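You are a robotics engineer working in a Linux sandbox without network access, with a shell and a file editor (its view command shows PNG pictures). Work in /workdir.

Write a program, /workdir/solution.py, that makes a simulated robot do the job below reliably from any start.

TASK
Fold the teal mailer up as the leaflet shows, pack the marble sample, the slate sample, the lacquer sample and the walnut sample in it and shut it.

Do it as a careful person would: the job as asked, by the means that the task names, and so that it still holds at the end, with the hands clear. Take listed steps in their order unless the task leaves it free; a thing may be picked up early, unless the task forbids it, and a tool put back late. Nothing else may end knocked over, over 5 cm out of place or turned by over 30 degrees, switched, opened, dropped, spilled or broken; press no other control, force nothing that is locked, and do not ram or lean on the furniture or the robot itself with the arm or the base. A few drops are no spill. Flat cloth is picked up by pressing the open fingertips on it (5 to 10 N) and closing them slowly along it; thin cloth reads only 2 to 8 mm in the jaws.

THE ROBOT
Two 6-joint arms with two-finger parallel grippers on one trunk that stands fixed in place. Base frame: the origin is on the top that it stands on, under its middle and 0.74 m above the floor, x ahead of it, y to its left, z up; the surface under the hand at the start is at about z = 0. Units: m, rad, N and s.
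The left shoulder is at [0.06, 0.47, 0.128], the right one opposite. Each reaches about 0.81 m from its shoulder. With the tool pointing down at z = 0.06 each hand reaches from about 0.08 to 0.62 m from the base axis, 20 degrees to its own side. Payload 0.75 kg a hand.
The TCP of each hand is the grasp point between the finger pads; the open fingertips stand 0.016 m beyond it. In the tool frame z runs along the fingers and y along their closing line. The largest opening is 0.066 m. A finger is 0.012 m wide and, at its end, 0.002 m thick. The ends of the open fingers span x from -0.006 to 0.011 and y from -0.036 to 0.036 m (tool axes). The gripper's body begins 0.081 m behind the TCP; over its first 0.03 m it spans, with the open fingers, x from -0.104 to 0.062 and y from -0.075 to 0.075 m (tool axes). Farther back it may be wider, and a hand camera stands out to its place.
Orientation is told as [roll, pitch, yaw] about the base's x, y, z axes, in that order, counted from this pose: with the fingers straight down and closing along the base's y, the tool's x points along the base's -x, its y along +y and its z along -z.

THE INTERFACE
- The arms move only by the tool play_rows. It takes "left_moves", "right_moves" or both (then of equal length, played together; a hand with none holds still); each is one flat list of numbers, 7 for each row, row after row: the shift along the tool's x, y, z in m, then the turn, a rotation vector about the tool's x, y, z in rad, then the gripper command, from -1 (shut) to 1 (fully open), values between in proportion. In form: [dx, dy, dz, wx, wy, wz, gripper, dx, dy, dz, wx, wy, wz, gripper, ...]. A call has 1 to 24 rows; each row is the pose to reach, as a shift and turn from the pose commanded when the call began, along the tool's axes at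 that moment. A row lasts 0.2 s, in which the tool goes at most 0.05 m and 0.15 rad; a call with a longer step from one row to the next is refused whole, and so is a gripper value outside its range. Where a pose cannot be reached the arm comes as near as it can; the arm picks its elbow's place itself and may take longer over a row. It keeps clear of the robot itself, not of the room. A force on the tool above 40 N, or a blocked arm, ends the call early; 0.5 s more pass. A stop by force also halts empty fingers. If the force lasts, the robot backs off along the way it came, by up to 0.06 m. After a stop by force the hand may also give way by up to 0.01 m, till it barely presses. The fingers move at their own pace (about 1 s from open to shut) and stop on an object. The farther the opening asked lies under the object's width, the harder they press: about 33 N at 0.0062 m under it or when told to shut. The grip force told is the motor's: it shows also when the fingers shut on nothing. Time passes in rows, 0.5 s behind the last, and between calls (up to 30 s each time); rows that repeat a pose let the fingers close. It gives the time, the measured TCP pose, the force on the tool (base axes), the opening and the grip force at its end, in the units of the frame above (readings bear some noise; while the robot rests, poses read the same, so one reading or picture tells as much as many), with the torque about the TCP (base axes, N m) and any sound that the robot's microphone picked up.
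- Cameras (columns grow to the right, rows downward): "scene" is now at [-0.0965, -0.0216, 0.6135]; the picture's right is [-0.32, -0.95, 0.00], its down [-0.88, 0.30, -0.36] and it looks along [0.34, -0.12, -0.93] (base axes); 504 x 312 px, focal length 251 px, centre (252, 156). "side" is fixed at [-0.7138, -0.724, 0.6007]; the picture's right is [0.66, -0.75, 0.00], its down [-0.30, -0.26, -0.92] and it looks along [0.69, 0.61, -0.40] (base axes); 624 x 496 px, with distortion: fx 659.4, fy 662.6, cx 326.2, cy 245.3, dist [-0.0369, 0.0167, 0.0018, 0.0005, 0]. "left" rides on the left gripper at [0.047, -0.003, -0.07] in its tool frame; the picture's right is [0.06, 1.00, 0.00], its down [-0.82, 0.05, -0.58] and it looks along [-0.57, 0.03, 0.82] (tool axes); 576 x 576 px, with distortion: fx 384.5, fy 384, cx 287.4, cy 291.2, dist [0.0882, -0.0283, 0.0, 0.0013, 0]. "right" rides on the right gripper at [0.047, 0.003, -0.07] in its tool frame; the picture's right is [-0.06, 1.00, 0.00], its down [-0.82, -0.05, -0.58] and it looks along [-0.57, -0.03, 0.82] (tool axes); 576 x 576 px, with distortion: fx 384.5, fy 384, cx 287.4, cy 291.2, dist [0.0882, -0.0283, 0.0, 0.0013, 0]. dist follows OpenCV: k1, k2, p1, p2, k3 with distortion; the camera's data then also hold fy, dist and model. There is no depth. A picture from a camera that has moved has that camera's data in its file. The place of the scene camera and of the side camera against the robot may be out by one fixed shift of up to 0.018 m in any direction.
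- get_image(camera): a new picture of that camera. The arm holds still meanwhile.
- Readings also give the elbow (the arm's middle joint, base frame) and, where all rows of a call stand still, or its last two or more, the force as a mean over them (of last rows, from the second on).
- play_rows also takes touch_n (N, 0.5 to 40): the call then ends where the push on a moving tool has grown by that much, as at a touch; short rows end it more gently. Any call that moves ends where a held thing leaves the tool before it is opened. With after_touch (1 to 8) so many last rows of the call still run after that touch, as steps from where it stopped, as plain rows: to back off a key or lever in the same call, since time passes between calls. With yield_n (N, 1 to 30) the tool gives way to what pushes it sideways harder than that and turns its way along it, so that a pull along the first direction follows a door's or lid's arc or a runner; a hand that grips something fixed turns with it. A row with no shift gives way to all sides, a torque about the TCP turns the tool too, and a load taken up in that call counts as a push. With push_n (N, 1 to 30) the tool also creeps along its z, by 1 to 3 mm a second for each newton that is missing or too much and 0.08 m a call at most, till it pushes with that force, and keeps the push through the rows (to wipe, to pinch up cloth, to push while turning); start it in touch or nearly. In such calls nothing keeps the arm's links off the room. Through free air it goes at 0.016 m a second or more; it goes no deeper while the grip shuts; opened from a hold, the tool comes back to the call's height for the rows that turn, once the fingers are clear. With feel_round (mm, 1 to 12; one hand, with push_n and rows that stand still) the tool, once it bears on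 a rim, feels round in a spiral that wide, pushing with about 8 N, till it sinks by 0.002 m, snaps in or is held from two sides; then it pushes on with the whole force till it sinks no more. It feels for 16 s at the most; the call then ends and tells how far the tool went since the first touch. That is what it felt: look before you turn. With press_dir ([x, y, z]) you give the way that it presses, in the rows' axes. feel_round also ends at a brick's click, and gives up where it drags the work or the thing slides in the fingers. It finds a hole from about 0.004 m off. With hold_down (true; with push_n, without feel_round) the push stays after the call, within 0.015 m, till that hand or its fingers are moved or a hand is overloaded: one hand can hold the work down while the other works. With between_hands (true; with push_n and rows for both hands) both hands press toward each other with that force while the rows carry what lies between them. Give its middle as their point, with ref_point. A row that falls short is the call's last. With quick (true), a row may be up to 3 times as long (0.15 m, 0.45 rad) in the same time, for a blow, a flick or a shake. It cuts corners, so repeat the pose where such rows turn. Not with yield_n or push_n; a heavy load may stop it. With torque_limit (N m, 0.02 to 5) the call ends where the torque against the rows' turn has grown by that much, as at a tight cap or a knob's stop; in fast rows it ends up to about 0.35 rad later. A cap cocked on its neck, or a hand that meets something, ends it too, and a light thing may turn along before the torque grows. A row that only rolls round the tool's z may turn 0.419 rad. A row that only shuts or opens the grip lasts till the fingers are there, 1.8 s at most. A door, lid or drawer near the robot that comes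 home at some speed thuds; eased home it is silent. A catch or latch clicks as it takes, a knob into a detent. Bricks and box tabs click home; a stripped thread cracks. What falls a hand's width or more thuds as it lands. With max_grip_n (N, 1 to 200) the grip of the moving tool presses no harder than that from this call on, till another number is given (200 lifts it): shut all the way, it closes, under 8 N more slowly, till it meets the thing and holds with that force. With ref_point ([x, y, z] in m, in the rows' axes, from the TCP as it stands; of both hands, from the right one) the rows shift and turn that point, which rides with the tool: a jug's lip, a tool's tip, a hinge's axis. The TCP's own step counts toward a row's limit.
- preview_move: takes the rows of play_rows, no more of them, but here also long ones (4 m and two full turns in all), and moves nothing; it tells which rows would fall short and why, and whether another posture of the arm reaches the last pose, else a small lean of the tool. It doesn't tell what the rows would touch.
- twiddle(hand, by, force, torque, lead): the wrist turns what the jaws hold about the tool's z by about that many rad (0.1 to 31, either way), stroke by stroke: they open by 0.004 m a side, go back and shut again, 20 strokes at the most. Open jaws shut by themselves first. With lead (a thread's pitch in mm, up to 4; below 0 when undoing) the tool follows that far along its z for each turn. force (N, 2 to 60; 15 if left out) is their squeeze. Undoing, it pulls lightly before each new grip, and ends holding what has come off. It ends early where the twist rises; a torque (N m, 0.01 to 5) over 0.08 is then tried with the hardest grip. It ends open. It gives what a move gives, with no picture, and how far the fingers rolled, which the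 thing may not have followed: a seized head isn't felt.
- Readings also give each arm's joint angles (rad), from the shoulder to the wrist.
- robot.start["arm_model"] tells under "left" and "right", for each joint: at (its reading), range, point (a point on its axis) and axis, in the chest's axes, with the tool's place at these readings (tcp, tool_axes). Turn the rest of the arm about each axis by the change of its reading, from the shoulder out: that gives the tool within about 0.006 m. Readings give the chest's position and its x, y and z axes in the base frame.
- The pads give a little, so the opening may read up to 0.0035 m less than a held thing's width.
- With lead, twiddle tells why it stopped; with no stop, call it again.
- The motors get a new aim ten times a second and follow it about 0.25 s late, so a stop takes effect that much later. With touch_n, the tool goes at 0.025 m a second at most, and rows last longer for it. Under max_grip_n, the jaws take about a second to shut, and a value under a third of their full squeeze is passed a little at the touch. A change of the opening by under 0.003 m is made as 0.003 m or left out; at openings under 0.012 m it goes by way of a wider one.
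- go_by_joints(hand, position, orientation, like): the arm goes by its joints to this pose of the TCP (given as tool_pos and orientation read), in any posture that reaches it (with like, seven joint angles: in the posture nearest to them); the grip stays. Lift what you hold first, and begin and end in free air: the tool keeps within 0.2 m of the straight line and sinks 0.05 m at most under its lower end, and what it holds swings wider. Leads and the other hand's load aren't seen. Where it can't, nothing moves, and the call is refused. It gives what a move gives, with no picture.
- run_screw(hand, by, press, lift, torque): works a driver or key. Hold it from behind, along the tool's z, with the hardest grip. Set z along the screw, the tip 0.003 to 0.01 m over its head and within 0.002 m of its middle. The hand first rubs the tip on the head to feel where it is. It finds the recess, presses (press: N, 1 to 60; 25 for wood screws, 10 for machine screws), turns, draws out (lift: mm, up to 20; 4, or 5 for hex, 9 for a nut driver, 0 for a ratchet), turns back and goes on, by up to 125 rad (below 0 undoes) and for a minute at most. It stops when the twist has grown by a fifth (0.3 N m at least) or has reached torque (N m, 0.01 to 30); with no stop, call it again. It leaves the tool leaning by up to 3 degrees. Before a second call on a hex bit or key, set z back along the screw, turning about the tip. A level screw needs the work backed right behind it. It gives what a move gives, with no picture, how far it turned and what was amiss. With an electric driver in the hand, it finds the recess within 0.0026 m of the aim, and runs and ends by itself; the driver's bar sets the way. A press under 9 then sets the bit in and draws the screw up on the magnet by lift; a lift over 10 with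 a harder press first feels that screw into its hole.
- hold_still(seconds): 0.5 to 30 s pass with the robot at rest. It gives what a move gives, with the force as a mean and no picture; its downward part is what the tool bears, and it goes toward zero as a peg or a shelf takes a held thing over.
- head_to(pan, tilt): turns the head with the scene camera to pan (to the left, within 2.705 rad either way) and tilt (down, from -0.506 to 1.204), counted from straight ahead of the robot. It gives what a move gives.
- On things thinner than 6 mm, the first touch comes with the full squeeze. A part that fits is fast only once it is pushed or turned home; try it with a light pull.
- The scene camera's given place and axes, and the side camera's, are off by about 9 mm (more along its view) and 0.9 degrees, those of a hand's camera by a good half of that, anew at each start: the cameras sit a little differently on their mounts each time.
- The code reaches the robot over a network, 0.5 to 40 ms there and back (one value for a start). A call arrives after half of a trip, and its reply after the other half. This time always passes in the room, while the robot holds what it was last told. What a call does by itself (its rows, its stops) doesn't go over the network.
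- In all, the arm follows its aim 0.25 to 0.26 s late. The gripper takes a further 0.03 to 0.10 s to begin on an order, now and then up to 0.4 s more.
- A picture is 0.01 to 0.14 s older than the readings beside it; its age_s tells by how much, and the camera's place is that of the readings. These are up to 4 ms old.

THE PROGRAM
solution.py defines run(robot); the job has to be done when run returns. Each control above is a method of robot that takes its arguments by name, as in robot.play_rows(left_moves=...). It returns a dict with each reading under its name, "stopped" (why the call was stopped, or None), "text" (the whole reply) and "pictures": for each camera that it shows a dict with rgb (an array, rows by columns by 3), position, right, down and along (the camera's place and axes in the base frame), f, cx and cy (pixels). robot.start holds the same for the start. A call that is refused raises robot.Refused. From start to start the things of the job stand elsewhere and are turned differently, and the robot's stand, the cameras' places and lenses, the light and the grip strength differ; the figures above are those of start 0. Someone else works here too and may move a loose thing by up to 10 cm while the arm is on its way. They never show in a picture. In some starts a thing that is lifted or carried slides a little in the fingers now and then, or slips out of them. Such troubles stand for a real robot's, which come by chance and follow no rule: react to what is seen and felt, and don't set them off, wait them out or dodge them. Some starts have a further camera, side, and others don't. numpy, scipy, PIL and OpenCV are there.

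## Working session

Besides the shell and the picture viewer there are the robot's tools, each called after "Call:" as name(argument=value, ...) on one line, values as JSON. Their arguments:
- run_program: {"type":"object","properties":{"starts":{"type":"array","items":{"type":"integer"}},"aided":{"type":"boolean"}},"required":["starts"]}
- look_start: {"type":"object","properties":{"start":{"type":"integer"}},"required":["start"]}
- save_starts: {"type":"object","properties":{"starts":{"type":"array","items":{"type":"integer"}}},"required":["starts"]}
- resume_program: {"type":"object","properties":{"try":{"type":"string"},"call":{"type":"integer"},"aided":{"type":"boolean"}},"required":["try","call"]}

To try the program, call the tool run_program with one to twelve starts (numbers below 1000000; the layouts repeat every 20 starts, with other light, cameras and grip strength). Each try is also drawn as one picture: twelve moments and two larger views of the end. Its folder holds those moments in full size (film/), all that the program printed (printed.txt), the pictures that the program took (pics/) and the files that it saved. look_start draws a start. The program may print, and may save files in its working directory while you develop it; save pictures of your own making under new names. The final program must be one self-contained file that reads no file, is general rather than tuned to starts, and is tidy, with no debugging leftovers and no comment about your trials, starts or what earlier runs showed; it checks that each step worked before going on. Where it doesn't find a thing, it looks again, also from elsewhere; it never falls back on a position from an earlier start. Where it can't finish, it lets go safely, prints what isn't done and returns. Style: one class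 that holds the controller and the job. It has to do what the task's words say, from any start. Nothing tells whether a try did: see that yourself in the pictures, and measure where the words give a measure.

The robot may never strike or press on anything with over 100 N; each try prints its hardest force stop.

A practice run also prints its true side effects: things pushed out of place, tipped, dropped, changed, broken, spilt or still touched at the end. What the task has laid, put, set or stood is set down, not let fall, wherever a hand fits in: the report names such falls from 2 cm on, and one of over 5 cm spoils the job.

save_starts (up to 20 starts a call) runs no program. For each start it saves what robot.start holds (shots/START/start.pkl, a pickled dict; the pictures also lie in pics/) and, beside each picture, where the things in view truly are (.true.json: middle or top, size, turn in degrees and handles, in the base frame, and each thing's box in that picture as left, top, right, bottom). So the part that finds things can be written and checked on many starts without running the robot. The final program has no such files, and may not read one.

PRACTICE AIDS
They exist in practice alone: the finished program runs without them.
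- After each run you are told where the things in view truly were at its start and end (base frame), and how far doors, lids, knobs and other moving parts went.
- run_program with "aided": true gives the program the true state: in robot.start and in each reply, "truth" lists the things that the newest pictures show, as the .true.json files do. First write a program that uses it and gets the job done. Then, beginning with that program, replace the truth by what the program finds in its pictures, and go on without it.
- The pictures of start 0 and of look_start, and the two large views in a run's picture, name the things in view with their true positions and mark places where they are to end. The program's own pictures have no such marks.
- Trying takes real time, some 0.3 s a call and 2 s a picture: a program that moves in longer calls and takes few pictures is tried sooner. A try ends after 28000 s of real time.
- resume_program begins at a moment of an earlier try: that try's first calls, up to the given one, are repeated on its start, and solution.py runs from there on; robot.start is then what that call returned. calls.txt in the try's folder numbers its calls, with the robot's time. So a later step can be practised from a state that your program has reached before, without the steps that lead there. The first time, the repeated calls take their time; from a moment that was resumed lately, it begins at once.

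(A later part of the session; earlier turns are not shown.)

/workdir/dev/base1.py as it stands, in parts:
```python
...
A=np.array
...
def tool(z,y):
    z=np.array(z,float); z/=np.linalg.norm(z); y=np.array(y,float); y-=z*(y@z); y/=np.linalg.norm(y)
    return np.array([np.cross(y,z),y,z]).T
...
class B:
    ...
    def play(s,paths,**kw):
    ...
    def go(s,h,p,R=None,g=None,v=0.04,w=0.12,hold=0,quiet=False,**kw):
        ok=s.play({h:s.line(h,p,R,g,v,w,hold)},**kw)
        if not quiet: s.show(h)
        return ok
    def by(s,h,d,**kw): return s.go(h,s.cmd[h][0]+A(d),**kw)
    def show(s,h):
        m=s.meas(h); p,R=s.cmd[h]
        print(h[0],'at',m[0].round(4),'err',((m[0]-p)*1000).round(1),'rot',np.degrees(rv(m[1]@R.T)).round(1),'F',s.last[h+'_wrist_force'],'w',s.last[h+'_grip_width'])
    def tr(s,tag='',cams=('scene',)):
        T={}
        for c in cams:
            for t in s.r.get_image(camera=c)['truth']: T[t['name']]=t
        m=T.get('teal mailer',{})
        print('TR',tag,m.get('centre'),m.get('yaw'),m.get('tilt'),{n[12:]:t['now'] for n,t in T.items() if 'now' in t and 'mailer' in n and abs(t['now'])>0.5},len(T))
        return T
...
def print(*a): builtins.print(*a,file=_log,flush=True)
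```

View /tmp/a.png

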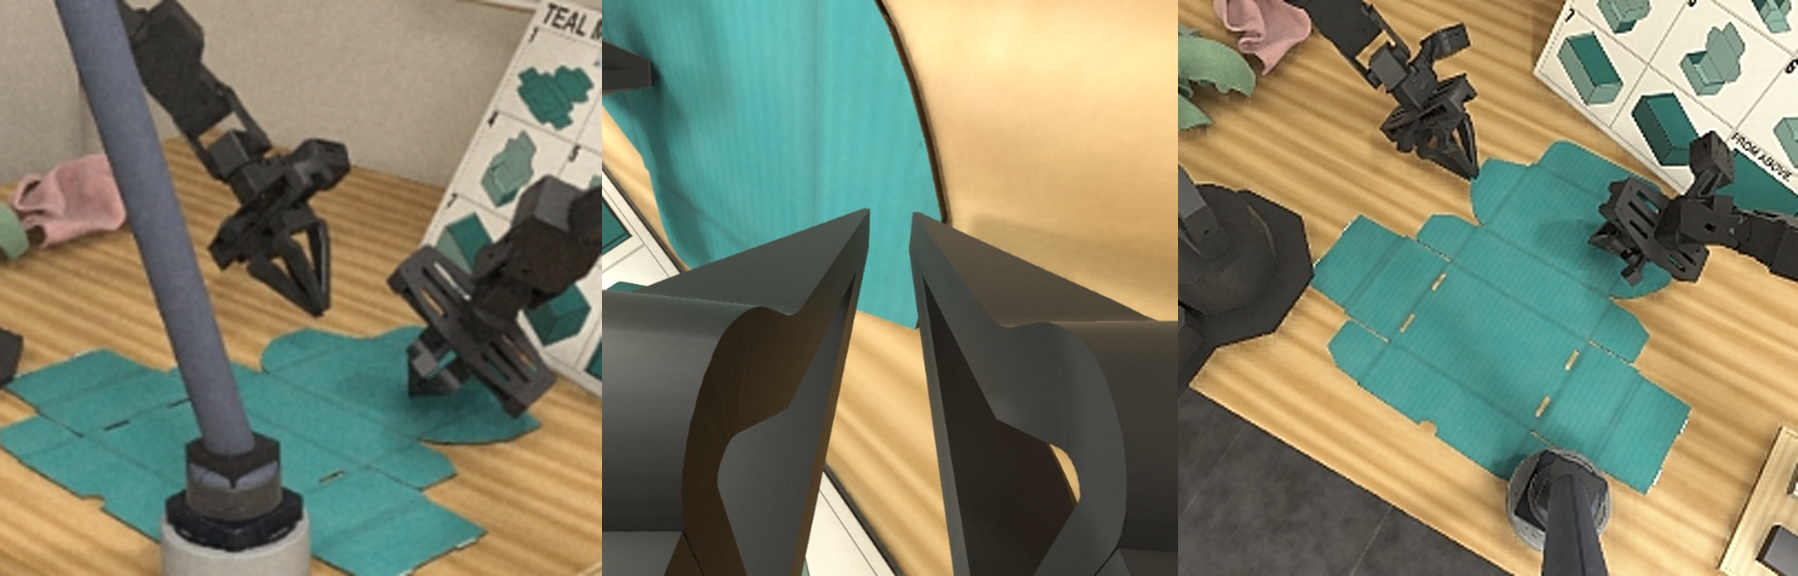

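```bash
cd /workdir; cat dev/base1.py > solution.py; cat >> solution.py <<'E'
def run(robot):
    b=B(robot)
    robot.head_to(pan=0.5,tilt=1.2)
    Rr=tool([0.15,np.sin(0.7),-np.cos(0.7)],[0,1,0])
    b.go('right',[0.25,-0.1,0.2],Rr,g=-1)
    b.go('right',[0.30,0.08,0.05],Rr)
    b.by('right',[0,0,-0.06],v=0.004,touch_n=3)
    b.by('right',[0,0,-0.02])
    a=np.radians(45)
    R=tool([0,-np.sin(a),-np.cos(a)],[0,np.cos(a),-np.sin(a)])
    tip=R@A([0.003,0.006,0.016])
    b.go('left',A([0.32,0.31,0.15])-tip,R,g=-0.7)
    b.go('left',A([0.32,0.31,0.025])-tip)
    b.by('left',[0,0,-0.04],v=0.004,touch_n=2)
    b.by('left',[0,-0.012,0],v=0.004)
    for k in range(9):
        b.by('left',[0,-0.004,0],v=0.004); b.show('right')
        T=b.tr(''); print(T['teal mailer lid']['centre'])
    robot.hold_still(seconds=5)
    T=b.tr('',('scene','left','right')); print(T['teal mailer lid']['centre'])
    b.by('left',[0,0,0.02],v=0.003)
    T=b.tr('lift',('scene','left'))
E
```

```text
(no output)
```

Call:
run_program(starts=[0], aided=true)

```text
start 0: the program ran to its end; ended at 31 s after 34 calls; force stops 0; side effects: mailer lid is still touched; picture: runs/009_start0/film.png
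truly, at the start (base frame, m): teal mailer middle [0.125, 0.146, 0.002], turned -92.0 degrees; marble sample middle [0.141, -0.23, 0.014], turned 179.0 degrees; teal mailer inside top [0.129, 0.146, 0.003], turned -92.0 degrees; slate sample middle [0.056, -0.318, 0.014], turned 179.0 degrees; lacquer sample middle [0.063, -0.225, 0.014], turned 173.0 degrees; walnut sample middle [0.134, -0.324, 0.014], turned 173.0 degrees; fingertip towel middle [0.454, 0.679, 0.019], its own corners [[0.475, 0.755, 0.003], [0.546, 0.674, 0.003], [0.334, 0.617, 0.003], [0.465, 0.736, 0.029]], 33% lying open; teal mailer left lid wing middle [0.315, 0.249, 0.002], turned to 0.0 degrees (shut 90.0, open 0.0); blue pyjama top middle [0.324, -0.4, 0.029], its own corners (two of the hem, then the upper outer ends) [[0.372, -0.42, 0.002], [0.306, -0.414, 0.001], [0.238, -0.42, 0.001], [0.389, -0.362, 0.001]], the middle of its top edge [0.269, -0.385, 0.022], 20% lying open; fingertip towel middle [0.28, 0.71, 0.023], its own corners [[0.336, 0.695, 0.003], [0.292, 0.608, 0.003], [0.227, 0.621, 0.003], [0.358, 0.745, 0.003]], 27% lying open; teal mailer left back ear middle [0.222, 0.265, 0.002], turned to 0.0 degrees (shut 90.0, open 0.0); teal mailer left inner wall middle [0.133, 0.345, 0.002], turned to 0.0 degrees (shut 90.0, open 0.0); teal mailer left wall top middle [0.132, 0.311, 0.002], turned to 0.0 degrees (shut 90.0, open 0.0); sample board middle [0.098, -0.274, 0.005], turned 176.0 degrees; teal mailer left outer wall middle [0.13, 0.276, 0.002], turned to 0.0 degrees (shut 90.0, open 0.0); teal mailer tuck flap middle [0.397, 0.135, 0.002], turned to -0.0 degrees (shut 90.0, open 0.0)
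truly, at the end (base frame, m): teal mailer middle [0.128, 0.143, 0.002], turned -96.0 degrees; marble sample middle [0.141, -0.23, 0.014], turned 179.0 degrees; teal mailer inside top [0.132, 0.142, 0.003], turned -96.0 degrees; slate sample middle [0.056, -0.318, 0.014], turned 179.0 degrees; lacquer sample middle [0.063, -0.225, 0.014], turned 173.0 degrees; walnut sample middle [0.134, -0.324, 0.014], turned 173.0 degrees; teal mailer lid middle [0.311, 0.123, 0.002], turned to 0.0 degrees (shut 90.0, open 0.0); teal mailer left lid wing middle [0.324, 0.233, 0.002], turned to 0.0 degrees (shut 90.0, open 0.0); teal mailer right lid wing middle [0.3, 0.013, 0.002], turned to 0.1 degrees (shut 90.0, open 0.0); teal mailer left back ear middle [0.232, 0.255, 0.002], turned to 0.0 degrees (shut 90.0, open 0.0); teal mailer tuck flap middle [0.398, 0.114, 0.002], turned to 0.1 degrees (shut 90.0, open 0.0); teal mailer back wall middle [0.22, 0.133, 0.002], turned to -0.0 degrees (shut 90.0, open 0.0); teal mailer right back ear middle [0.206, 0.011, 0.002], turned to 0.1 degrees (shut 90.0, open 0.0); teal mailer left wall top middle [0.145, 0.307, 0.002], turned to 0.0 degrees (shut 90.0, open 0.0); teal mailer left outer wall middle [0.142, 0.272, 0.002], turned to -0.0 degrees (shut 90.0, open 0.0); teal mailer left inner wall middle [0.149, 0.341, 0.002], turned to 0.0 degrees (shut 90.0, open 0.0)
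truly, parts that move: teal mailer left lid wing turns from 90 (shut) to 0 (open) degrees: 0 at the start, 0 to 0 on the way, 0 at the end; teal mailer left back ear turns from 90 (shut) to 0 (open) degrees: 0 at the start, 0 to 0 on the way, 0 at the end; teal mailer left inner wall turns from 90 (shut) to 0 (open) degrees: 0 at the start, 0 to 0 on the way, 0 at the end; teal mailer left wall top turns from 90 (shut) to 0 (open) degrees: 0 at the start, 0 to 0 on the way, 0 at the end; teal mailer left outer wall turns from 90 (shut) to 0 (open) degrees: 0 at the start, 0 to 0 on the way, -0 at the end; teal mailer tuck flap turns from 90 (shut) to 0 (open) degrees: -0 at the start, -0 to 0.1 on the way, 0.1 at the end; teal mailer right back ear turns from 90 (shut) to 0 (open) degrees: 0 at the start, 0 to 0.1 on the way, 0.1 at the end; teal mailer right lid wing turns from 90 (shut) to 0 (open) degrees: 0 at the start, 0 to 0.1 on the way, 0.1 at the end
```

```bash
cd /workdir; d=$(ls -d runs/*|tail -1); tail -n +5 $d/log.txt | cut -c1-120
```

```text
r at [0.3079 0.0841 0.0173] err [ 7.9  4.1 19.5] rot [ 1.2 -1.  -0.3] F [-2.8, -5.5, 10.7] w 0.0
l at [0.3252 0.32   0.1653] err [ 2.2  2.9 -0.3] rot [1.  0.1 0.2] F [4.9, 0.5, 0.5] w 0.0102
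l at [0.3254 0.3185 0.0444] err [2.4 1.4 3.8] rot [ 0.4 -0.9  0. ] F [0.9, -0.4, 2.3] w 0.0102
STOP stopped in row 9 (left hand): the force on the tool changed by as much as was asked; the commanded pose now lies on
l at [0.3283 0.3183 0.0182] err [5.3 1.2 0. ] rot [-0.2 -1.   0.3] F [0.8, 0.4, 1.8] w 0.0099
l at [0.3269 0.3077 0.0187] err [3.9 2.6 0.5] rot [ 0.2 -1.1 -0.1] F [-2.7, 1.5, 1.9] w 0.0102
l at [0.327  0.3044 0.0185] err [4.  3.3 0.3] rot [ 0.3 -1.1 -0.1] F [-2.7, 1.1, 0.4] w 0.0102
r at [0.3081 0.0854 0.0177] err [ 8.1  5.4 19.9] rot [ 1.5 -0.8 -0.6] F [-0.3, -0.5, 1.2] w 0.0
TR  [0.127, 0.151, 0.002] -92.0 0 {} 16
[0.311, 0.145, 0.002]
l at [0.3265 0.3    0.0186] err [3.5 2.9 0.4] rot [ 0.3 -1.1 -0.1] F [-2.2, 1.4, 1.4] w 0.0102
r at [0.3081 0.0854 0.0177] err [ 8.1  5.4 19.9] rot [ 1.5 -0.8 -0.6] F [-0.1, 0.5, 0.9] w 0.0
TR  [0.127, 0.151, 0.002] -92.0 0 {} 16
[0.311, 0.145, 0.002]
l at [0.3259 0.2955 0.0189] err [2.9 2.4 0.7] rot [ 0.3 -1.1 -0.1] F [-3.8, 1.8, 1.8] w 0.0102
r at [0.3081 0.0854 0.0177] err [ 8.1  5.4 19.9] rot [ 1.5 -0.8 -0.6] F [-0.7, -1.1, -0.2] w 0.0
TR  [0.127, 0.151, 0.002] -92.0 0 {} 16
[0.311, 0.145, 0.002]
l at [0.3267 0.294  0.0184] err [3.7 4.9 0.2] rot [ 0.3 -1.1  0.2] F [-3.3, 2.3, 0.8] w 0.0102
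r at [0.3081 0.0854 0.0177] err [ 8.1  5.4 19.9] rot [ 1.5 -0.8 -0.6] F [-1.1, 0.3, 0.5] w 0.0
TR  [0.127, 0.151, 0.002] -92.0 0 {} 16
[0.311, 0.144, 0.002]
l at [0.3263 0.289  0.0186] err [3.3 3.9 0.4] rot [ 0.4 -1.   0.2] F [-3.4, 1.8, 1.6] w 0.0102
r at [0.3081 0.0854 0.0177] err [ 8.1  5.4 19.9] rot [ 1.5 -0.9 -0.6] F [-0.3, -0.6, 0.6] w 0.0
TR  [0.127, 0.149, 0.002] -93.0 0 {} 16
[0.311, 0.139, 0.002]
l at [0.3259 0.2854 0.0187] err [2.9 4.3 0.5] rot [ 0.4 -1.   0.2] F [-4.8, 2.2, 1.7] w 0.0102
r at [0.3081 0.0854 0.0177] err [ 8.1  5.4 19.9] rot [ 1.5 -0.9 -0.6] F [0.0, 0.8, -0.1] w 0.0
TR  [0.127, 0.147, 0.002] -94.0 0 {} 16
[0.311, 0.135, 0.002]
l at [0.3264 0.2807 0.0186] err [3.4 3.6 0.4] rot [ 0.4 -1.   0.2] F [-5.2, 1.8, 3.1] w 0.0102
r at [0.3082 0.0854 0.0177] err [ 8.2  5.4 19.9] rot [ 1.5 -0.9 -0.6] F [-0.8, -0.5, 0.2] w 0.0
TR  [0.127, 0.146, 0.002] -95.0 0 {} 16
[0.311, 0.131, 0.002]
l at [0.3263 0.2773 0.0186] err [3.3 4.2 0.4] rot [ 0.4 -1.   0.2] F [-4.0, 2.5, 1.5] w 0.0102
r at [0.3082 0.0854 0.0177] err [ 8.2  5.4 19.9] rot [ 1.5 -0.9 -0.6] F [-0.6, 0.9, 1.1] w 0.0
TR  [0.127, 0.144, 0.002] -95.0 0 {} 16
[0.311, 0.127, 0.002]
l at [0.3262 0.2734 0.0187] err [3.2 4.3 0.5] rot [ 0.5 -1.1  0.1] F [-4.3, 2.3, 2.8] w 0.0102
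r at [0.3082 0.0855 0.0177] err [ 8.2  5.5 19.9] rot [ 1.5 -0.9 -0.6] F [-0.3, -1.6, -0.3] w 0.0
TR  [0.128, 0.143, 0.002] -96.0 0 {} 16
[0.311, 0.123, 0.002]
TR  [0.128, 0.143, 0.002] -96.0 0 {} 16
[0.311, 0.123, 0.002]
l at [0.325  0.2732 0.032 ] err [ 2.   4.1 -6.2] rot [ 0.7 -0.1  0.3] F [-0.5, 0.1, -4.6] w 0.0102
TR lift [0.128, 0.143, 0.002] -96.0 0 {} 16
```

```bash
cd /workdir; cat dev/base1.py > solution.py; cat >> solution.py <<'E'
def run(robot):
    b=B(robot)
    robot.head_to(pan=0.5,tilt=1.2)
    Rr=tool([0.15,np.sin(0.7),-np.cos(0.7)],[0,1,0])
    b.go('right',[0.25,-0.1,0.2],Rr,g=-1)
    b.go('right',[0.30,0.07,0.05],Rr)
    b.by('right',[0,0,-0.06],v=0.004,touch_n=3)
    b.by('right',[0,0,0],hold=8,push_n=12,hold_down=True,press_dir=list(Rr.T@A([0,0,-1.])))
    a=np.radians(45)
    R=tool([0,-np.sin(a),-np.cos(a)],[0,np.cos(a),-np.sin(a)])
    tip=R@A([0.003,0.006,0.016])
    b.go('left',A([0.32,0.31,0.15])-tip,R,g=-0.7)
    b.go('left',A([0.32,0.31,0.025])-tip)
    b.by('left',[0,0,-0.04],v=0.004,touch_n=2)
    b.show('right')
    T=b.tr('held'); ye=T['teal mailer left lid wing']['pivot'][1]+0.053
    b.by('left',[0,ye-0.012-0.31,0],v=0.005); b.show('right')
    b.tr('slid')
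    b.by('left',[0,0,0.02],v=0.003)
    T=b.tr('lift',('scene','left'))
    if T['teal mailer left lid wing']['now']<3: return
    for ang in [45,70,90,110,130,150,175]:
        w=T['teal mailer left lid wing']; pv=A(w['pivot']); now=w['now']
        def pt(t,r=0.04): return A([0.325,pv[1]+r*np.cos(np.radians(t)),0.002+r*np.sin(np.radians(t))])-tip
        t0=max(now-25,10)
        b.go('left',pt(t0),v=0.015,quiet=True)
        b.play({'left':[(pt(t),R,b.g['left']) for t in np.linspace(t0,ang,int((ang-t0)/8)+2)]+[(pt(ang),R,b.g['left'])]})
        b.show('left')
        T=b.tr('at %d'%ang)
        b.play({'left':[(pt(t),R,b.g['left']) for t in np.linspace(ang,max(12,ang-90),10)]})
        T=b.tr('   released')
        robot.hold_still(seconds=5)
        T=b.tr('   later')
E
```

```text
(no output)
```

Call:
run_program(starts=[0], aided=true)

```text
start 0: the program ran to its end; ended at 107 s after 63 calls; force stops 0; side effects: mailer lid is still touched; picture: runs/010_start0/film.png
truly, at the start (base frame, m): teal mailer middle [0.125, 0.146, 0.002], turned -92.0 degrees; marble sample middle [0.141, -0.23, 0.014], turned 179.0 degrees; teal mailer inside top [0.129, 0.146, 0.003], turned -92.0 degrees; slate sample middle [0.056, -0.318, 0.014], turned 179.0 degrees; lacquer sample middle [0.063, -0.225, 0.014], turned 173.0 degrees; walnut sample middle [0.134, -0.324, 0.014], turned 173.0 degrees; fingertip towel middle [0.454, 0.679, 0.019], its own corners [[0.475, 0.755, 0.003], [0.546, 0.674, 0.003], [0.334, 0.617, 0.003], [0.465, 0.736, 0.029]], 33% lying open; teal mailer left lid wing middle [0.315, 0.249, 0.002], turned to 0.0 degrees (shut 90.0, open 0.0); blue pyjama top middle [0.324, -0.4, 0.029], its own corners (two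 of the hem, then the upper outer ends) [[0.372, -0.42, 0.002], [0.306, -0.414, 0.001], [0.238, -0.42, 0.001], [0.389, -0.362, 0.001]], the middle of its top edge [0.269, -0.385, 0.022], 20% lying open; fingertip towel middle [0.28, 0.71, 0.023], its own corners [[0.336, 0.695, 0.003], [0.292, 0.608, 0.003], [0.227, 0.621, 0.003], [0.358, 0.745, 0.003]], 27% lying open; teal mailer left back ear middle [0.222, 0.265, 0.002], turned to 0.0 degrees (shut 90.0, open 0.0); teal mailer left inner wall middle [0.133, 0.345, 0.002], turned to 0.0 degrees (shut 90.0, open 0.0); teal mailer left wall top middle [0.132, 0.311, 0.002], turned to 0.0 degrees (shut 90.0, open 0.0); sample board middle [0.098, -0.274, 0.005], turned 176.0 degrees; teal mailer left outer wall middle [0.13, 0.276, 0.002], turned to 0.0 degrees (shut 90.0, open 0.0); teal mailer tuck flap middle [0.397, 0.135, 0.002], turned to -0.0 degrees (shut 90.0, open 0.0)
truly, at the end (base frame, m): teal mailer middle [0.134, 0.136, 0.002], turned -96.0 degrees; marble sample middle [0.141, -0.23, 0.014], turned 179.0 degrees; teal mailer inside top [0.137, 0.136, 0.003], turned -96.0 degrees; slate sample middle [0.056, -0.318, 0.014], turned 179.0 degrees; lacquer sample middle [0.063, -0.225, 0.014], turned 173.0 degrees; walnut sample middle [0.134, -0.324, 0.014], turned 173.0 degrees; teal mailer left lid wing middle [0.33, 0.223, 0.011], turned to 23.3 degrees (shut 90.0, open 0.0); teal mailer lid middle [0.317, 0.116, 0.002], turned to 0.0 degrees (shut 90.0, open 0.0); teal mailer right lid wing middle [0.305, 0.006, 0.002], turned to 0.2 degrees (shut 90.0, open 0.0); teal mailer tuck flap middle [0.404, 0.106, 0.002], turned to 0.3 degrees (shut 90.0, open 0.0); teal mailer back wall middle [0.226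, 0.126, 0.002], turned to -0.0 degrees (shut 90.0, open 0.0); teal mailer left back ear middle [0.238, 0.248, 0.002], turned to 0.3 degrees (shut 90.0, open 0.0); teal mailer right back ear middle [0.211, 0.005, 0.002], turned to 0.1 degrees (shut 90.0, open 0.0); teal mailer left outer wall middle [0.148, 0.266, 0.002], turned to 0.0 degrees (shut 90.0, open 0.0); teal mailer left wall top middle [0.152, 0.3, 0.002], turned to -0.0 degrees (shut 90.0, open 0.0); teal mailer right outer wall middle [0.119, 0.007, 0.002], turned to 0.0 degrees (shut 90.0, open 0.0)
truly, parts that move: teal mailer left lid wing turns from 90 (shut) to 0 (open) degrees: 0 at the start, 0 to 96.6 on the way, 23.3 at the end; teal mailer left back ear turns from 90 (shut) to 0 (open) degrees: 0 at the start, 0 to 0.3 on the way, 0.3 at the end; teal mailer left inner wall turns from 90 (shut) to 0 (open) degrees: 0 at the start, 0 to 0 on the way, -0 at the end; teal mailer left wall top turns from 90 (shut) to 0 (open) degrees: 0 at the start, 0 to 0 on the way, -0 at the end; teal mailer left outer wall turns from 90 (shut) to 0 (open) degrees: 0 at the start, 0 to 0 on the way, 0 at the end; teal mailer tuck flap turns from 90 (shut) to 0 (open) degrees: -0 at the start, -0 to 0.3 on the way, 0.3 at the end; teal mailer right back ear turns from 90 (shut) to 0 (open) degrees: 0 at the start, 0 to 0.1 on the way, 0.1 at the end; teal mailer right lid wing turns from 90 (shut) to 0 (open) degrees: 0 at the start, 0 to 0.2 on the way, 0.2 at the end
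```

```bash
cd /workdir; d=$(ls -d runs/*|tail -1); tail -n +4 $d/log.txt | cut -c1-120
```

```text
r at [0.3056 0.0704 0.0178] err [5.6 0.4 0. ] rot [ 0.1 -0.5 -0.5] F [0.7, 0.2, -0.4] w 0.0
r at [0.3086 0.0758 0.0169] err [ 8.6  5.8 -0.9] rot [ 2.2 -1.1 -0.7] F [-2.8, -6.8, 13.5] w 0.0
l at [0.3248 0.3194 0.1635] err [ 1.8  2.3 -2.1] rot [ 0.9 -0.1  0. ] F [4.3, -0.6, 0.3] w 0.0102
l at [0.3275 0.3179 0.0445] err [4.5 0.8 3.9] rot [ 0.5 -1.  -0.3] F [1.0, 0.0, 1.5] w 0.0102
STOP stopped in row 9 (left hand): the force on the tool changed by as much as was asked; the commanded pose now lies on
l at [0.3269 0.3181 0.0184] err [3.9 1.  0. ] rot [ 0.1 -1.  -0.3] F [2.4, -0.6, -0.3] w 0.0099
r at [0.3087 0.0762 0.0168] err [ 8.7  6.2 -1. ] rot [ 2.2 -1.2 -0.7] F [-2.0, -5.5, 11.6] w 0.0
TR held [0.127, 0.151, 0.002] -92.0 0 {} 16
l at [0.3298 0.2942 0.0188] err [ 6.8 14.1  0.4] rot [ 0.8 -0.7  1.4] F [-3.4, 13.1, 7.8] w 0.0108
r at [0.3088 0.0763 0.0168] err [ 8.8  6.3 -1. ] rot [ 2.2 -1.2 -0.8] F [-2.8, -7.4, 13.3] w 0.0
TR slid [0.127, 0.151, 0.002] -92.0 0 {} 16
l at [0.327  0.2923 0.0313] err [ 4.  12.2 -7.1] rot [1.2 0.2 1.3] F [0.7, 7.9, -4.1] w 0.0111
TR lift [0.127, 0.151, 0.002] -92.0 0 {'left lid wing': 12.4} 16
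l at [0.3352 0.2874 0.0376] err [ 7.2 20.  -8.2] rot [1.7 0.  2.5] F [-1.5, 12.9, -1.8] w 0.0117
TR at 45 [0.131, 0.155, 0.002] -94.0 0 {'left lid wing': 18.8} 16
TR    released [0.132, 0.156, 0.002] -94.0 0 {'left lid wing': 6.0} 16
TR    later [0.132, 0.156, 0.002] -94.0 0 {'left lid wing': 5.8} 16
l at [0.3425 0.2719 0.0523] err [14.5 22.1 -2.8] rot [ 1.3 -0.9  3.2] F [0.4, 17.1, 7.7] w 0.0111
TR at 70 [0.135, 0.155, 0.002] -96.0 0 {'left lid wing': 36.8} 16
TR    released [0.133, 0.152, 0.002] -95.0 0 {'left lid wing': 11.2} 16
TR    later [0.133, 0.151, 0.002] -95.0 0 {'left lid wing': 9.7} 16
l at [0.3449 0.2474 0.0639] err [16.9 18.3  6.3] rot [ 0.2 -1.6  3.1] F [-4.2, 18.6, 18.5] w 0.0099
TR at 90 [0.137, 0.147, 0.002] -98.0 0 {'left lid wing': 54.5} 16
TR    released [0.131, 0.14, 0.002] -95.0 0 {'left lid wing': 10.0} 16
TR    later [0.131, 0.14, 0.002] -95.0 0 {'left lid wing': 9.0} 16
l at [0.3386 0.2027 0.072 ] err [10.6 -1.7 16.9] rot [-1.8 -1.9  1.5] F [-1.0, -0.6, 17.7] w 0.0084
TR at 110 [0.136, 0.139, 0.002] -98.0 0 {'left lid wing': 96.6} 16
TR    released [0.133, 0.136, 0.002] -97.0 0 {'left lid wing': 13.0} 16
TR    later [0.133, 0.136, 0.002] -96.0 0 {'left lid wing': 12.4} 16
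l at [0.3274 0.1893 0.0451] err [-0.6  5.9 -3.1] rot [0.9 0.  0.3] F [-5.1, 3.6, 1.6] w 0.0102
TR at 130 [0.133, 0.136, 0.002] -96.0 0 {'left lid wing': 24.1} 16
TR    released [0.133, 0.136, 0.002] -96.0 0 {'left lid wing': 24.1} 16
TR    later [0.133, 0.136, 0.002] -96.0 0 {'left lid wing': 24.1} 16
l at [0.3283 0.1794 0.0342] err [ 0.3  5.  -3.4] rot [0.9 0.  0.4] F [-3.4, 2.4, 1.9] w 0.0102
TR at 150 [0.133, 0.136, 0.002] -96.0 0 {'left lid wing': 23.8} 16
TR    released [0.133, 0.136, 0.002] -96.0 0 {'left lid wing': 23.8} 16
TR    later [0.133, 0.136, 0.002] -96.0 0 {'left lid wing': 23.8} 16
l at [0.3284 0.1739 0.0211] err [0.4 4.7 0.1] rot [ 0.5 -0.2  0.3] F [-4.2, 6.2, 7.5] w 0.0099
TR at 175 [0.133, 0.136, 0.002] -96.0 0 {'left lid wing': 23.3} 16
TR    released [0.134, 0.136, 0.002] -96.0 0 {'left lid wing': 23.3} 16
TR    later [0.134, 0.136, 0.002] -96.0 0 {'left lid wing': 23.3} 16
```

```bash
cd /workdir; ls . dev runs; cat dev/base1.py > solution.py; cat >> solution.py <<'E'
def run(robot):
    b=B(robot)
    robot.head_to(pan=0.5,tilt=1.2)
    Rr=tool([0.15,np.sin(0.7),-np.cos(0.7)],[0,1,0])
    b.go('right',[0.25,-0.1,0.2],Rr,g=-1)
    b.go('right',[0.30,0.04,0.05],Rr)
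    b.go('right',[0.30,0.055,0.04],Rr)
    b.by('right',[0,0,-0.06],v=0.004,touch_n=3)
    b.by('right',[0,0,0],hold=8,push_n=12,hold_down=True,press_dir=list(Rr.T@A([0,0,-1.])))
    a=np.radians(50)
    R=tool([0,-np.sin(a),-np.cos(a)],[0,np.cos(a),-np.sin(a)])
    tip=R@A([0.003,0.006,0.016])
    b.go('left',A([0.32,0.31,0.15])-tip,R,g=-0.7)
    b.go('left',A([0.32,0.31,0.025])-tip)
    b.by('left',[0,0,-0.04],v=0.004,touch_n=2)
    T=b.tr('held'); pv=A(T['teal mailer left lid wing']['pivot']); ye=pv[1]+0.053
    b.by('left',[0,ye-0.008-0.31,0],v=0.005)
    b.tr('slid')
    p0=b.cmd['left'][0].copy()
    def arc(t,r=0.053): return p0+A([0,r*np.cos(np.radians(t))-0.053,r*np.sin(np.radians(t))+0.005])
    b.play({'left':[(arc(t),R,b.g['left']) for t in np.linspace(0,50,12)]}); b.show('left')
    T=b.tr('lift',('scene','left'))
    b.by('left',[0,0.03,0.01],v=0.015)
    T=b.tr('off')
    b.go('left',p0+[0,0.02,0.002],v=0.015)
    b.go('left',p0+[0,-0.012,0.002],v=0.01)
    T=b.tr('under',('scene','left'))
    if T['teal mailer left lid wing']['now']<3: return
    for ang in [60,90,110,130,150,175]:
        w=T['teal mailer left lid wing']; pv=A(w['pivot']); now=w['now']
        def pt(t,r=0.036): return A([0.325,pv[1]-0.008+r*np.cos(np.radians(t)),0.004+r*np.sin(np.radians(t))])-tip
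        t0=max(now-30,8)
        b.go('left',pt(t0),v=0.015,quiet=True)
        b.play({'left':[(pt(t),R,b.g['left']) for t in np.linspace(t0,ang,int((ang-t0)/8)+2)]+[(pt(ang),R,b.g['left'])]})
        b.show('left')
        T=b.tr('at %d'%ang)
        b.play({'left':[(pt(t),R,b.g['left']) for t in np.linspace(ang,max(8,ang-100),10)]})
        T=b.tr('   released')
        robot.hold_still(seconds=5)
        T=b.tr('   later')
    robot.hold_still(seconds=30); b.tr('30 s')
    robot.hold_still(seconds=30); b.tr('60 s')
E
```

```text
.:
dev
pics
runs
shots
solution.py
start0

dev:
base0.py
base1.py
vis0.py

runs:
002_start0
003_start0
004_start0
005_start0
006_start0
007_start0
008_start0
009_start0
010_start0
```

Call:
run_program(starts=[0], aided=true)

```text
start 0: the program ran to its end; ended at 158 s after 67 calls; force stops 0; side effects: mailer lid is still touched; mailer left dust is still touched; picture: runs/011_start0/film.png
truly, at the start (base frame, m): teal mailer middle [0.125, 0.146, 0.002], turned -92.0 degrees; marble sample middle [0.141, -0.23, 0.014], turned 179.0 degrees; teal mailer inside top [0.129, 0.146, 0.003], turned -92.0 degrees; slate sample middle [0.056, -0.318, 0.014], turned 179.0 degrees; lacquer sample middle [0.063, -0.225, 0.014], turned 173.0 degrees; walnut sample middle [0.134, -0.324, 0.014], turned 173.0 degrees; fingertip towel middle [0.454, 0.679, 0.019], its own corners [[0.475, 0.755, 0.003], [0.546, 0.674, 0.003], [0.334, 0.617, 0.003], [0.465, 0.736, 0.029]], 33% lying open; teal mailer left lid wing middle [0.315, 0.249, 0.002], turned to 0.0 degrees (shut 90.0, open 0.0); blue pyjama top middle [0.324, -0.4, 0.029], its own corners (two of the hem, then the upper outer ends) [[0.372, -0.42,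 0.002], [0.306, -0.414, 0.001], [0.238, -0.42, 0.001], [0.389, -0.362, 0.001]], the middle of its top edge [0.269, -0.385, 0.022], 20% lying open; fingertip towel middle [0.28, 0.71, 0.023], its own corners [[0.336, 0.695, 0.003], [0.292, 0.608, 0.003], [0.227, 0.621, 0.003], [0.358, 0.745, 0.003]], 27% lying open; teal mailer left back ear middle [0.222, 0.265, 0.002], turned to 0.0 degrees (shut 90.0, open 0.0); teal mailer left inner wall middle [0.133, 0.345, 0.002], turned to 0.0 degrees (shut 90.0, open 0.0); teal mailer left wall top middle [0.132, 0.311, 0.002], turned to 0.0 degrees (shut 90.0, open 0.0); sample board middle [0.098, -0.274, 0.005], turned 176.0 degrees; teal mailer left outer wall middle [0.13, 0.276, 0.002], turned to 0.0 degrees (shut 90.0, open 0.0); teal mailer tuck flap middle [0.397, 0.135, 0.002], turned to -0.0 degrees (shut 90.0, open 0.0)
truly, at the end (base frame, m): teal mailer middle [0.133, 0.148, 0.002], turned -95.0 degrees; marble sample middle [0.141, -0.23, 0.014], turned 179.0 degrees; teal mailer inside top [0.137, 0.148, 0.003], turned -95.0 degrees; slate sample middle [0.056, -0.318, 0.014], turned 179.0 degrees; lacquer sample middle [0.063, -0.225, 0.014], turned 173.0 degrees; walnut sample middle [0.134, -0.324, 0.014], turned 173.0 degrees; teal mailer left lid wing middle [0.325, 0.214, 0.024], turned to 102.3 degrees (shut 90.0, open 0.0); teal mailer right lid wing middle [0.308, 0.022, 0.002], turned to 0.4 degrees (shut 90.0, open 0.0); teal mailer lid middle [0.317, 0.132, 0.002], turned to 0.0 degrees (shut 90.0, open 0.0); teal mailer right back ear middle [0.214, 0.018, 0.002], turned to 0.4 degrees (shut 90.0, open 0.0); teal mailer left back ear middle [0.235, 0.262, 0.002], turned to 0.1 degrees (shut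 90.0, open 0.0); teal mailer back wall middle [0.226, 0.14, 0.002], turned to -0.0 degrees (shut 90.0, open 0.0); teal mailer tuck flap middle [0.404, 0.125, 0.002], turned to 0.1 degrees (shut 90.0, open 0.0); teal mailer right outer wall middle [0.122, 0.019, 0.002], turned to 0.2 degrees (shut 90.0, open 0.0); teal mailer left outer wall middle [0.144, 0.278, 0.002], turned to 0.0 degrees (shut 90.0, open 0.0); teal mailer left wall top middle [0.147, 0.312, 0.002], turned to -0.0 degrees (shut 90.0, open 0.0)
truly, parts that move: teal mailer left lid wing turns from 90 (shut) to 0 (open) degrees: 0 at the start, 0 to 172 on the way, 102.3 at the end; teal mailer left back ear turns from 90 (shut) to 0 (open) degrees: 0 at the start, 0 to 0.1 on the way, 0.1 at the end; teal mailer left inner wall turns from 90 (shut) to 0 (open) degrees: 0 at the start, 0 to 0 on the way, -0 at the end; teal mailer left wall top turns from 90 (shut) to 0 (open) degrees: 0 at the start, 0 to 0 on the way, -0 at the end; teal mailer left outer wall turns from 90 (shut) to 0 (open) degrees: 0 at the start, 0 to 0.1 on the way, 0 at the end; teal mailer tuck flap turns from 90 (shut) to 0 (open) degrees: -0 at the start, -0 to 0.1 on the way, 0.1 at the end; teal mailer right back ear turns from 90 (shut) to 0 (open) degrees: 0 at the start, 0 to 0.4 on the way, 0.4 at the end; teal mailer right lid wing turns from 90 (shut) to 0 (open) degrees: 0 at the start, 0 to 0.4 on the way, 0.4 at the end
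```

```bash
cd /workdir; d=$(ls -d runs/*|tail -1); tail -n +10 $d/log.txt | cut -c1-120
```

```text
l at [0.3279 0.3196 0.0178] err [4.9 1.2 0. ] rot [ 0.1 -0.8  0.1] F [0.5, 0.7, 0.1] w 0.0099
TR held [0.127, 0.151, 0.002] -92.0 0 {} 16
l at [0.3278 0.296  0.0179] err [ 4.8 10.6  0.1] rot [ 0.5 -0.8  0.4] F [-5.2, 13.9, 9.2] w 0.0102
TR slid [0.127, 0.151, 0.002] -92.0 0 {} 16
l at [0.3281 0.2766 0.0593] err [ 5.1 10.1 -4.1] rot [ 0.8 -0.4  1. ] F [-2.8, 10.4, 4.3] w 0.0105
TR lift [0.128, 0.152, 0.002] -92.0 0 {'left lid wing': 49.1} 16
l at [0.3251 0.2958 0.0702] err [ 2.1 -0.7 -3.2] rot [ 0.5 -0.4 -0.4] F [0.8, -1.4, -3.6] w 0.0102
TR off [0.128, 0.152, 0.002] -92.0 0 {'left lid wing': 20.0} 16
l at [0.3297 0.3043 0.0229] err [ 6.7 -1.1  3.1] rot [ 0.4 -1.4 -0.5] F [2.1, -1.4, 3.1] w 0.0102
l at [0.3385 0.2949 0.0197] err [15.5 21.5 -0.1] rot [ 1.2 -1.7  3.1] F [-1.1, 16.1, 6.0] w 0.0093
TR under [0.132, 0.154, 0.002] -94.0 0 {'left lid wing': 18.1} 16
l at [0.3297 0.2526 0.0422] err [ 1.7  7.2 -7.9] rot [1.1 0.2 0.4] F [0.5, 2.2, -5.9] w 0.0099
TR at 60 [0.133, 0.147, 0.002] -95.0 0 {'left lid wing': 66.0} 16
TR    released [0.133, 0.147, 0.002] -95.0 0 {'left lid wing': 47.5} 16
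TR    later [0.133, 0.147, 0.002] -95.0 0 {'left lid wing': 46.9} 16
l at [0.3298 0.2264 0.0471] err [ 1.8  8.  -7.8] rot [ 1.3 -0.1  0. ] F [-1.6, 3.7, -3.4] w 0.0102
TR at 90 [0.133, 0.147, 0.002] -95.0 0 {'left lid wing': 107.1} 16
TR    released [0.133, 0.147, 0.002] -95.0 0 {'left lid wing': 57.9} 16
TR    later [0.133, 0.147, 0.002] -95.0 0 {'left lid wing': 57.1} 16
l at [0.3311 0.2131 0.0488] err [ 3.1  7.  -3.9] rot [ 1.  -0.8  0.1] F [-3.9, 4.5, 0.6] w 0.0102
TR at 110 [0.133, 0.147, 0.002] -95.0 0 {'left lid wing': 122.2} 16
TR    released [0.133, 0.148, 0.002] -95.0 0 {'left lid wing': 62.7} 16
TR    later [0.133, 0.148, 0.002] -95.0 0 {'left lid wing': 62.7} 16
l at [0.331  0.2024 0.0433] err [ 3.   7.1 -3.2] rot [ 1.  -0.5  0.4] F [-4.9, 4.9, 1.7] w 0.0105
TR at 130 [0.133, 0.148, 0.002] -95.0 0 {'left lid wing': 138.3} 16
TR    released [0.133, 0.148, 0.002] -95.0 0 {'left lid wing': 71.9} 16
TR    later [0.133, 0.148, 0.002] -95.0 0 {'left lid wing': 71.6} 16
l at [0.3313 0.194  0.0344] err [ 3.3  6.8 -2.5] rot [ 0.8 -0.5  0.4] F [-3.6, 3.2, 2.4] w 0.0105
TR at 150 [0.133, 0.148, 0.002] -95.0 0 {'left lid wing': 158.2} 16
TR    released [0.133, 0.148, 0.002] -95.0 0 {'left lid wing': 84.9} 16
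TR    later [0.133, 0.148, 0.002] -95.0 0 {'left lid wing': 84.1} 16
l at [0.3331 0.1883 0.0255] err [5.1 5.8 3.5] rot [ 0.2 -0.8  0.5] F [-7.2, 10.5, 13.6] w 0.0096
TR at 175 [0.133, 0.148, 0.002] -95.0 0 {'left lid wing': 172.0} 16
TR    released [0.133, 0.148, 0.002] -95.0 0 {'left lid wing': 104.3} 16
TR    later [0.133, 0.148, 0.002] -95.0 0 {'left lid wing': 103.8} 16
TR 30 s [0.133, 0.148, 0.002] -95.0 0 {'left lid wing': 102.6} 16
TR 60 s [0.133, 0.148, 0.002] -95.0 0 {'left lid wing': 102.3} 16
```

```bash
cd /workdir; sed -n 10,24p runs/011_start0/calls.txt | tr '\n' ';'; python3 - <<'E'
s=open('solution.py').read()
i=s.index("    for ang in [60,90")
s=s[:i]+'''    for ang,dw in [(50,0),(75,0),(75,10),(100,0),(125,0),(150,0),(150,0),(175,0),(175,10)]:
        w=T['teal mailer left lid wing']; pv=A(w['pivot']); now=w['now']
        def pt(t,r=0.036): return A([0.325,pv[1]-0.008+r*np.cos(np.radians(t)),0.004+r*np.sin(np.radians(t))])-tip
        t0=8
        b.go('left',pt(t0),v=0.015,quiet=True)
        b.play({'left':[(pt(t),R,b.g['left']) for t in np.linspace(t0,ang,int((ang-t0)/12)+2)]+[(pt(ang),R,b.g['left'])]})
        if dw: robot.hold_still(seconds=dw)
        T=b.tr('at %d dwell %d'%(ang,dw))
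        b.play({'left':[(pt(t),R,b.g['left']) for t in np.linspace(ang,10,10)]+[(pt(10,0.06),R,b.g['left']),(pt(7,0.09),R,b.g['left'])]})
        T=b.tr('   released')
    for k in range(3):
        robot.hold_still(seconds=30); b.tr('30 s')
'''
s=s.replace("b.go('left',p0+[0,-0.012,0.002],v=0.01)","b.go('left',p0+[0,-0.002,0.002],v=0.01)")
open('solution.py','w').write(s)
E
```

```text
10 16.1 s get_image;11 18.0 s play_rows;12 18.0 s get_image;13 21.0 s play_rows;14 21.0 s get_image;15 21.0 s get_image;16 22.1 s play_rows;17 22.1 s get_image;18 23.4 s play_rows;19 24.9 s play_rows;20 24.9 s get_image;21 24.9 s get_image;22 25.6 s play_rows;23 27.9 s play_rows;24 27.9 s get_image;
```

Call:
run_program(starts=[0], aided=true)

```text
start 0: the program ran to its end; ended at 201 s after 74 calls; force stops 0; side effects: mailer lid is still touched; picture: runs/012_start0/film.png
truly, at the start (base frame, m): teal mailer middle [0.125, 0.146, 0.002], turned -92.0 degrees; marble sample middle [0.141, -0.23, 0.014], turned 179.0 degrees; teal mailer inside top [0.129, 0.146, 0.003], turned -92.0 degrees; slate sample middle [0.056, -0.318, 0.014], turned 179.0 degrees; lacquer sample middle [0.063, -0.225, 0.014], turned 173.0 degrees; walnut sample middle [0.134, -0.324, 0.014], turned 173.0 degrees; fingertip towel middle [0.454, 0.679, 0.019], its own corners [[0.475, 0.755, 0.003], [0.546, 0.674, 0.003], [0.334, 0.617, 0.003], [0.465, 0.736, 0.029]], 33% lying open; teal mailer left lid wing middle [0.315, 0.249, 0.002], turned to 0.0 degrees (shut 90.0, open 0.0); blue pyjama top middle [0.324, -0.4, 0.029], its own corners (two of the hem, then the upper outer ends) [[0.372, -0.42, 0.002], [0.306, -0.414, 0.001], [0.238, -0.42, 0.001], [0.389,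 -0.362, 0.001]], the middle of its top edge [0.269, -0.385, 0.022], 20% lying open; fingertip towel middle [0.28, 0.71, 0.023], its own corners [[0.336, 0.695, 0.003], [0.292, 0.608, 0.003], [0.227, 0.621, 0.003], [0.358, 0.745, 0.003]], 27% lying open; teal mailer left back ear middle [0.222, 0.265, 0.002], turned to 0.0 degrees (shut 90.0, open 0.0); teal mailer left inner wall middle [0.133, 0.345, 0.002], turned to 0.0 degrees (shut 90.0, open 0.0); teal mailer left wall top middle [0.132, 0.311, 0.002], turned to 0.0 degrees (shut 90.0, open 0.0); sample board middle [0.098, -0.274, 0.005], turned 176.0 degrees; teal mailer left outer wall middle [0.13, 0.276, 0.002], turned to 0.0 degrees (shut 90.0, open 0.0); teal mailer tuck flap middle [0.397, 0.135, 0.002], turned to -0.0 degrees (shut 90.0, open 0.0)
truly, at the end (base frame, m): teal mailer middle [0.134, 0.152, 0.002], turned -95.0 degrees; marble sample middle [0.141, -0.23, 0.014], turned 179.0 degrees; teal mailer inside top [0.138, 0.151, 0.003], turned -95.0 degrees; slate sample middle [0.056, -0.318, 0.014], turned 179.0 degrees; lacquer sample middle [0.063, -0.225, 0.014], turned 173.0 degrees; walnut sample middle [0.134, -0.324, 0.014], turned 173.0 degrees; teal mailer right lid wing middle [0.309, 0.026, 0.002], turned to 1.2 degrees (shut 90.0, open 0.0); teal mailer lid middle [0.317, 0.136, 0.002], turned to 0.0 degrees (shut 90.0, open 0.0); teal mailer left lid wing middle [0.325, 0.218, 0.024], turned to 103.4 degrees (shut 90.0, open 0.0); teal mailer right back ear middle [0.215, 0.022, 0.002], turned to 1.2 degrees (shut 90.0, open 0.0); teal mailer left back ear middle [0.235, 0.266, 0.002], turned to 0.1 degrees (shut 90.0, open 0.0); teal mailer back wall middle [0.226, 0.144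, 0.002], turned to -0.0 degrees (shut 90.0, open 0.0); teal mailer tuck flap middle [0.405, 0.129, 0.002], turned to 0.1 degrees (shut 90.0, open 0.0); teal mailer left wall top middle [0.147, 0.316, 0.002], turned to -0.0 degrees (shut 90.0, open 0.0); teal mailer left inner wall middle [0.15, 0.35, 0.002], turned to -0.0 degrees (shut 90.0, open 0.0); teal mailer left outer wall middle [0.144, 0.281, 0.002], turned to -0.0 degrees (shut 90.0, open 0.0)
truly, parts that move: teal mailer left lid wing turns from 90 (shut) to 0 (open) degrees: 0 at the start, 0 to 172 on the way, 103.4 at the end; teal mailer left back ear turns from 90 (shut) to 0 (open) degrees: 0 at the start, 0 to 0.1 on the way, 0.1 at the end; teal mailer left inner wall turns from 90 (shut) to 0 (open) degrees: 0 at the start, 0 to 0 on the way, -0 at the end; teal mailer left wall top turns from 90 (shut) to 0 (open) degrees: 0 at the start, 0 to 0 on the way, -0 at the end; teal mailer left outer wall turns from 90 (shut) to 0 (open) degrees: 0 at the start, 0 to 0.1 on the way, -0 at the end; teal mailer tuck flap turns from 90 (shut) to 0 (open) degrees: -0 at the start, -0 to 0.1 on the way, 0.1 at the end; teal mailer right back ear turns from 90 (shut) to 0 (open) degrees: 0 at the start, 0 to 1.5 on the way, 1.2 at the end; teal mailer right lid wing turns from 90 (shut) to 0 (open) degrees: 0 at the start, 0 to 1.4 on the way, 1.2 at the end
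```

```bash
cd /workdir; d=$(ls -d runs/*|tail -1); grep TR $d/log.txt | cut -c1-120
```

```text
TR held [0.127, 0.151, 0.002] -92.0 0 {} 16
TR slid [0.127, 0.151, 0.002] -92.0 0 {} 16
TR lift [0.128, 0.152, 0.002] -92.0 0 {'left lid wing': 49.3} 16
TR off [0.128, 0.152, 0.002] -92.0 0 {'left lid wing': 20.1} 16
TR under [0.13, 0.154, 0.002] -93.0 0 {'left lid wing': 18.7} 16
TR at 50 dwell 0 [0.132, 0.149, 0.002] -95.0 0 {'left lid wing': 59.6} 16
TR    released [0.132, 0.149, 0.002] -95.0 0 {'left lid wing': 28.8} 16
TR at 75 dwell 0 [0.133, 0.15, 0.002] -95.0 0 {'left lid wing': 94.3, 'right lid wing': 1.4, 'right back ear': 1.5, 'rig
TR    released [0.133, 0.15, 0.002] -95.0 0 {'right lid wing': 1.4, 'left lid wing': 48.0, 'right back ear': 1.4} 16
TR at 75 dwell 10 [0.133, 0.15, 0.002] -95.0 0 {'left lid wing': 97.1, 'right lid wing': 1.4, 'right back ear': 1.4, 'ri
TR    released [0.133, 0.15, 0.002] -95.0 0 {'right lid wing': 1.4, 'left lid wing': 56.3, 'right back ear': 1.4} 16
TR at 100 dwell 0 [0.133, 0.151, 0.002] -95.0 0 {'left lid wing': 115.6, 'right lid wing': 1.4, 'right back ear': 1.4, '
TR    released [0.133, 0.151, 0.002] -95.0 0 {'right lid wing': 1.4, 'left lid wing': 61.3, 'right back ear': 1.4} 16
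TR at 125 dwell 0 [0.133, 0.151, 0.002] -95.0 0 {'left lid wing': 132.9, 'right lid wing': 1.4, 'right back ear': 1.4, '
TR    released [0.133, 0.151, 0.002] -95.0 0 {'right lid wing': 1.4, 'left lid wing': 68.8, 'right back ear': 1.4} 16
TR at 150 dwell 0 [0.133, 0.151, 0.002] -95.0 0 {'left lid wing': 157.2, 'right lid wing': 1.4, 'right back ear': 1.4, '
TR    released [0.133, 0.151, 0.002] -95.0 0 {'right lid wing': 1.4, 'left lid wing': 81.5, 'right back ear': 1.4} 16
TR at 150 dwell 0 [0.133, 0.151, 0.002] -95.0 0 {'left lid wing': 158.3, 'right lid wing': 1.4, 'right back ear': 1.4, '
TR    released [0.133, 0.151, 0.002] -95.0 0 {'right lid wing': 1.4, 'left lid wing': 86.0, 'right back ear': 1.4} 16
TR at 175 dwell 0 [0.133, 0.151, 0.002] -95.0 0 {'left lid wing': 172.0, 'right lid wing': 1.4, 'right back ear': 1.4} 1
TR    released [0.133, 0.151, 0.002] -95.0 0 {'right lid wing': 1.3, 'left lid wing': 93.6, 'right back ear': 1.4} 16
TR at 175 dwell 10 [0.133, 0.151, 0.002] -95.0 0 {'left lid wing': 172.0, 'right lid wing': 1.3, 'right back ear': 1.3} 
TR    released [0.133, 0.151, 0.002] -95.0 0 {'right lid wing': 1.3, 'left lid wing': 103.5, 'right back ear': 1.3} 16
TR 30 s [0.133, 0.151, 0.002] -95.0 0 {'right lid wing': 1.3, 'left lid wing': 103.5, 'right back ear': 1.3} 16
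TR 30 s [0.134, 0.152, 0.002] -95.0 0 {'right lid wing': 1.3, 'left lid wing': 103.4, 'right back ear': 1.3} 16
TR 30 s [0.134, 0.152, 0.002] -95.0 0 {'right lid wing': 1.2, 'left lid wing': 103.4, 'right back ear': 1.2} 16
```

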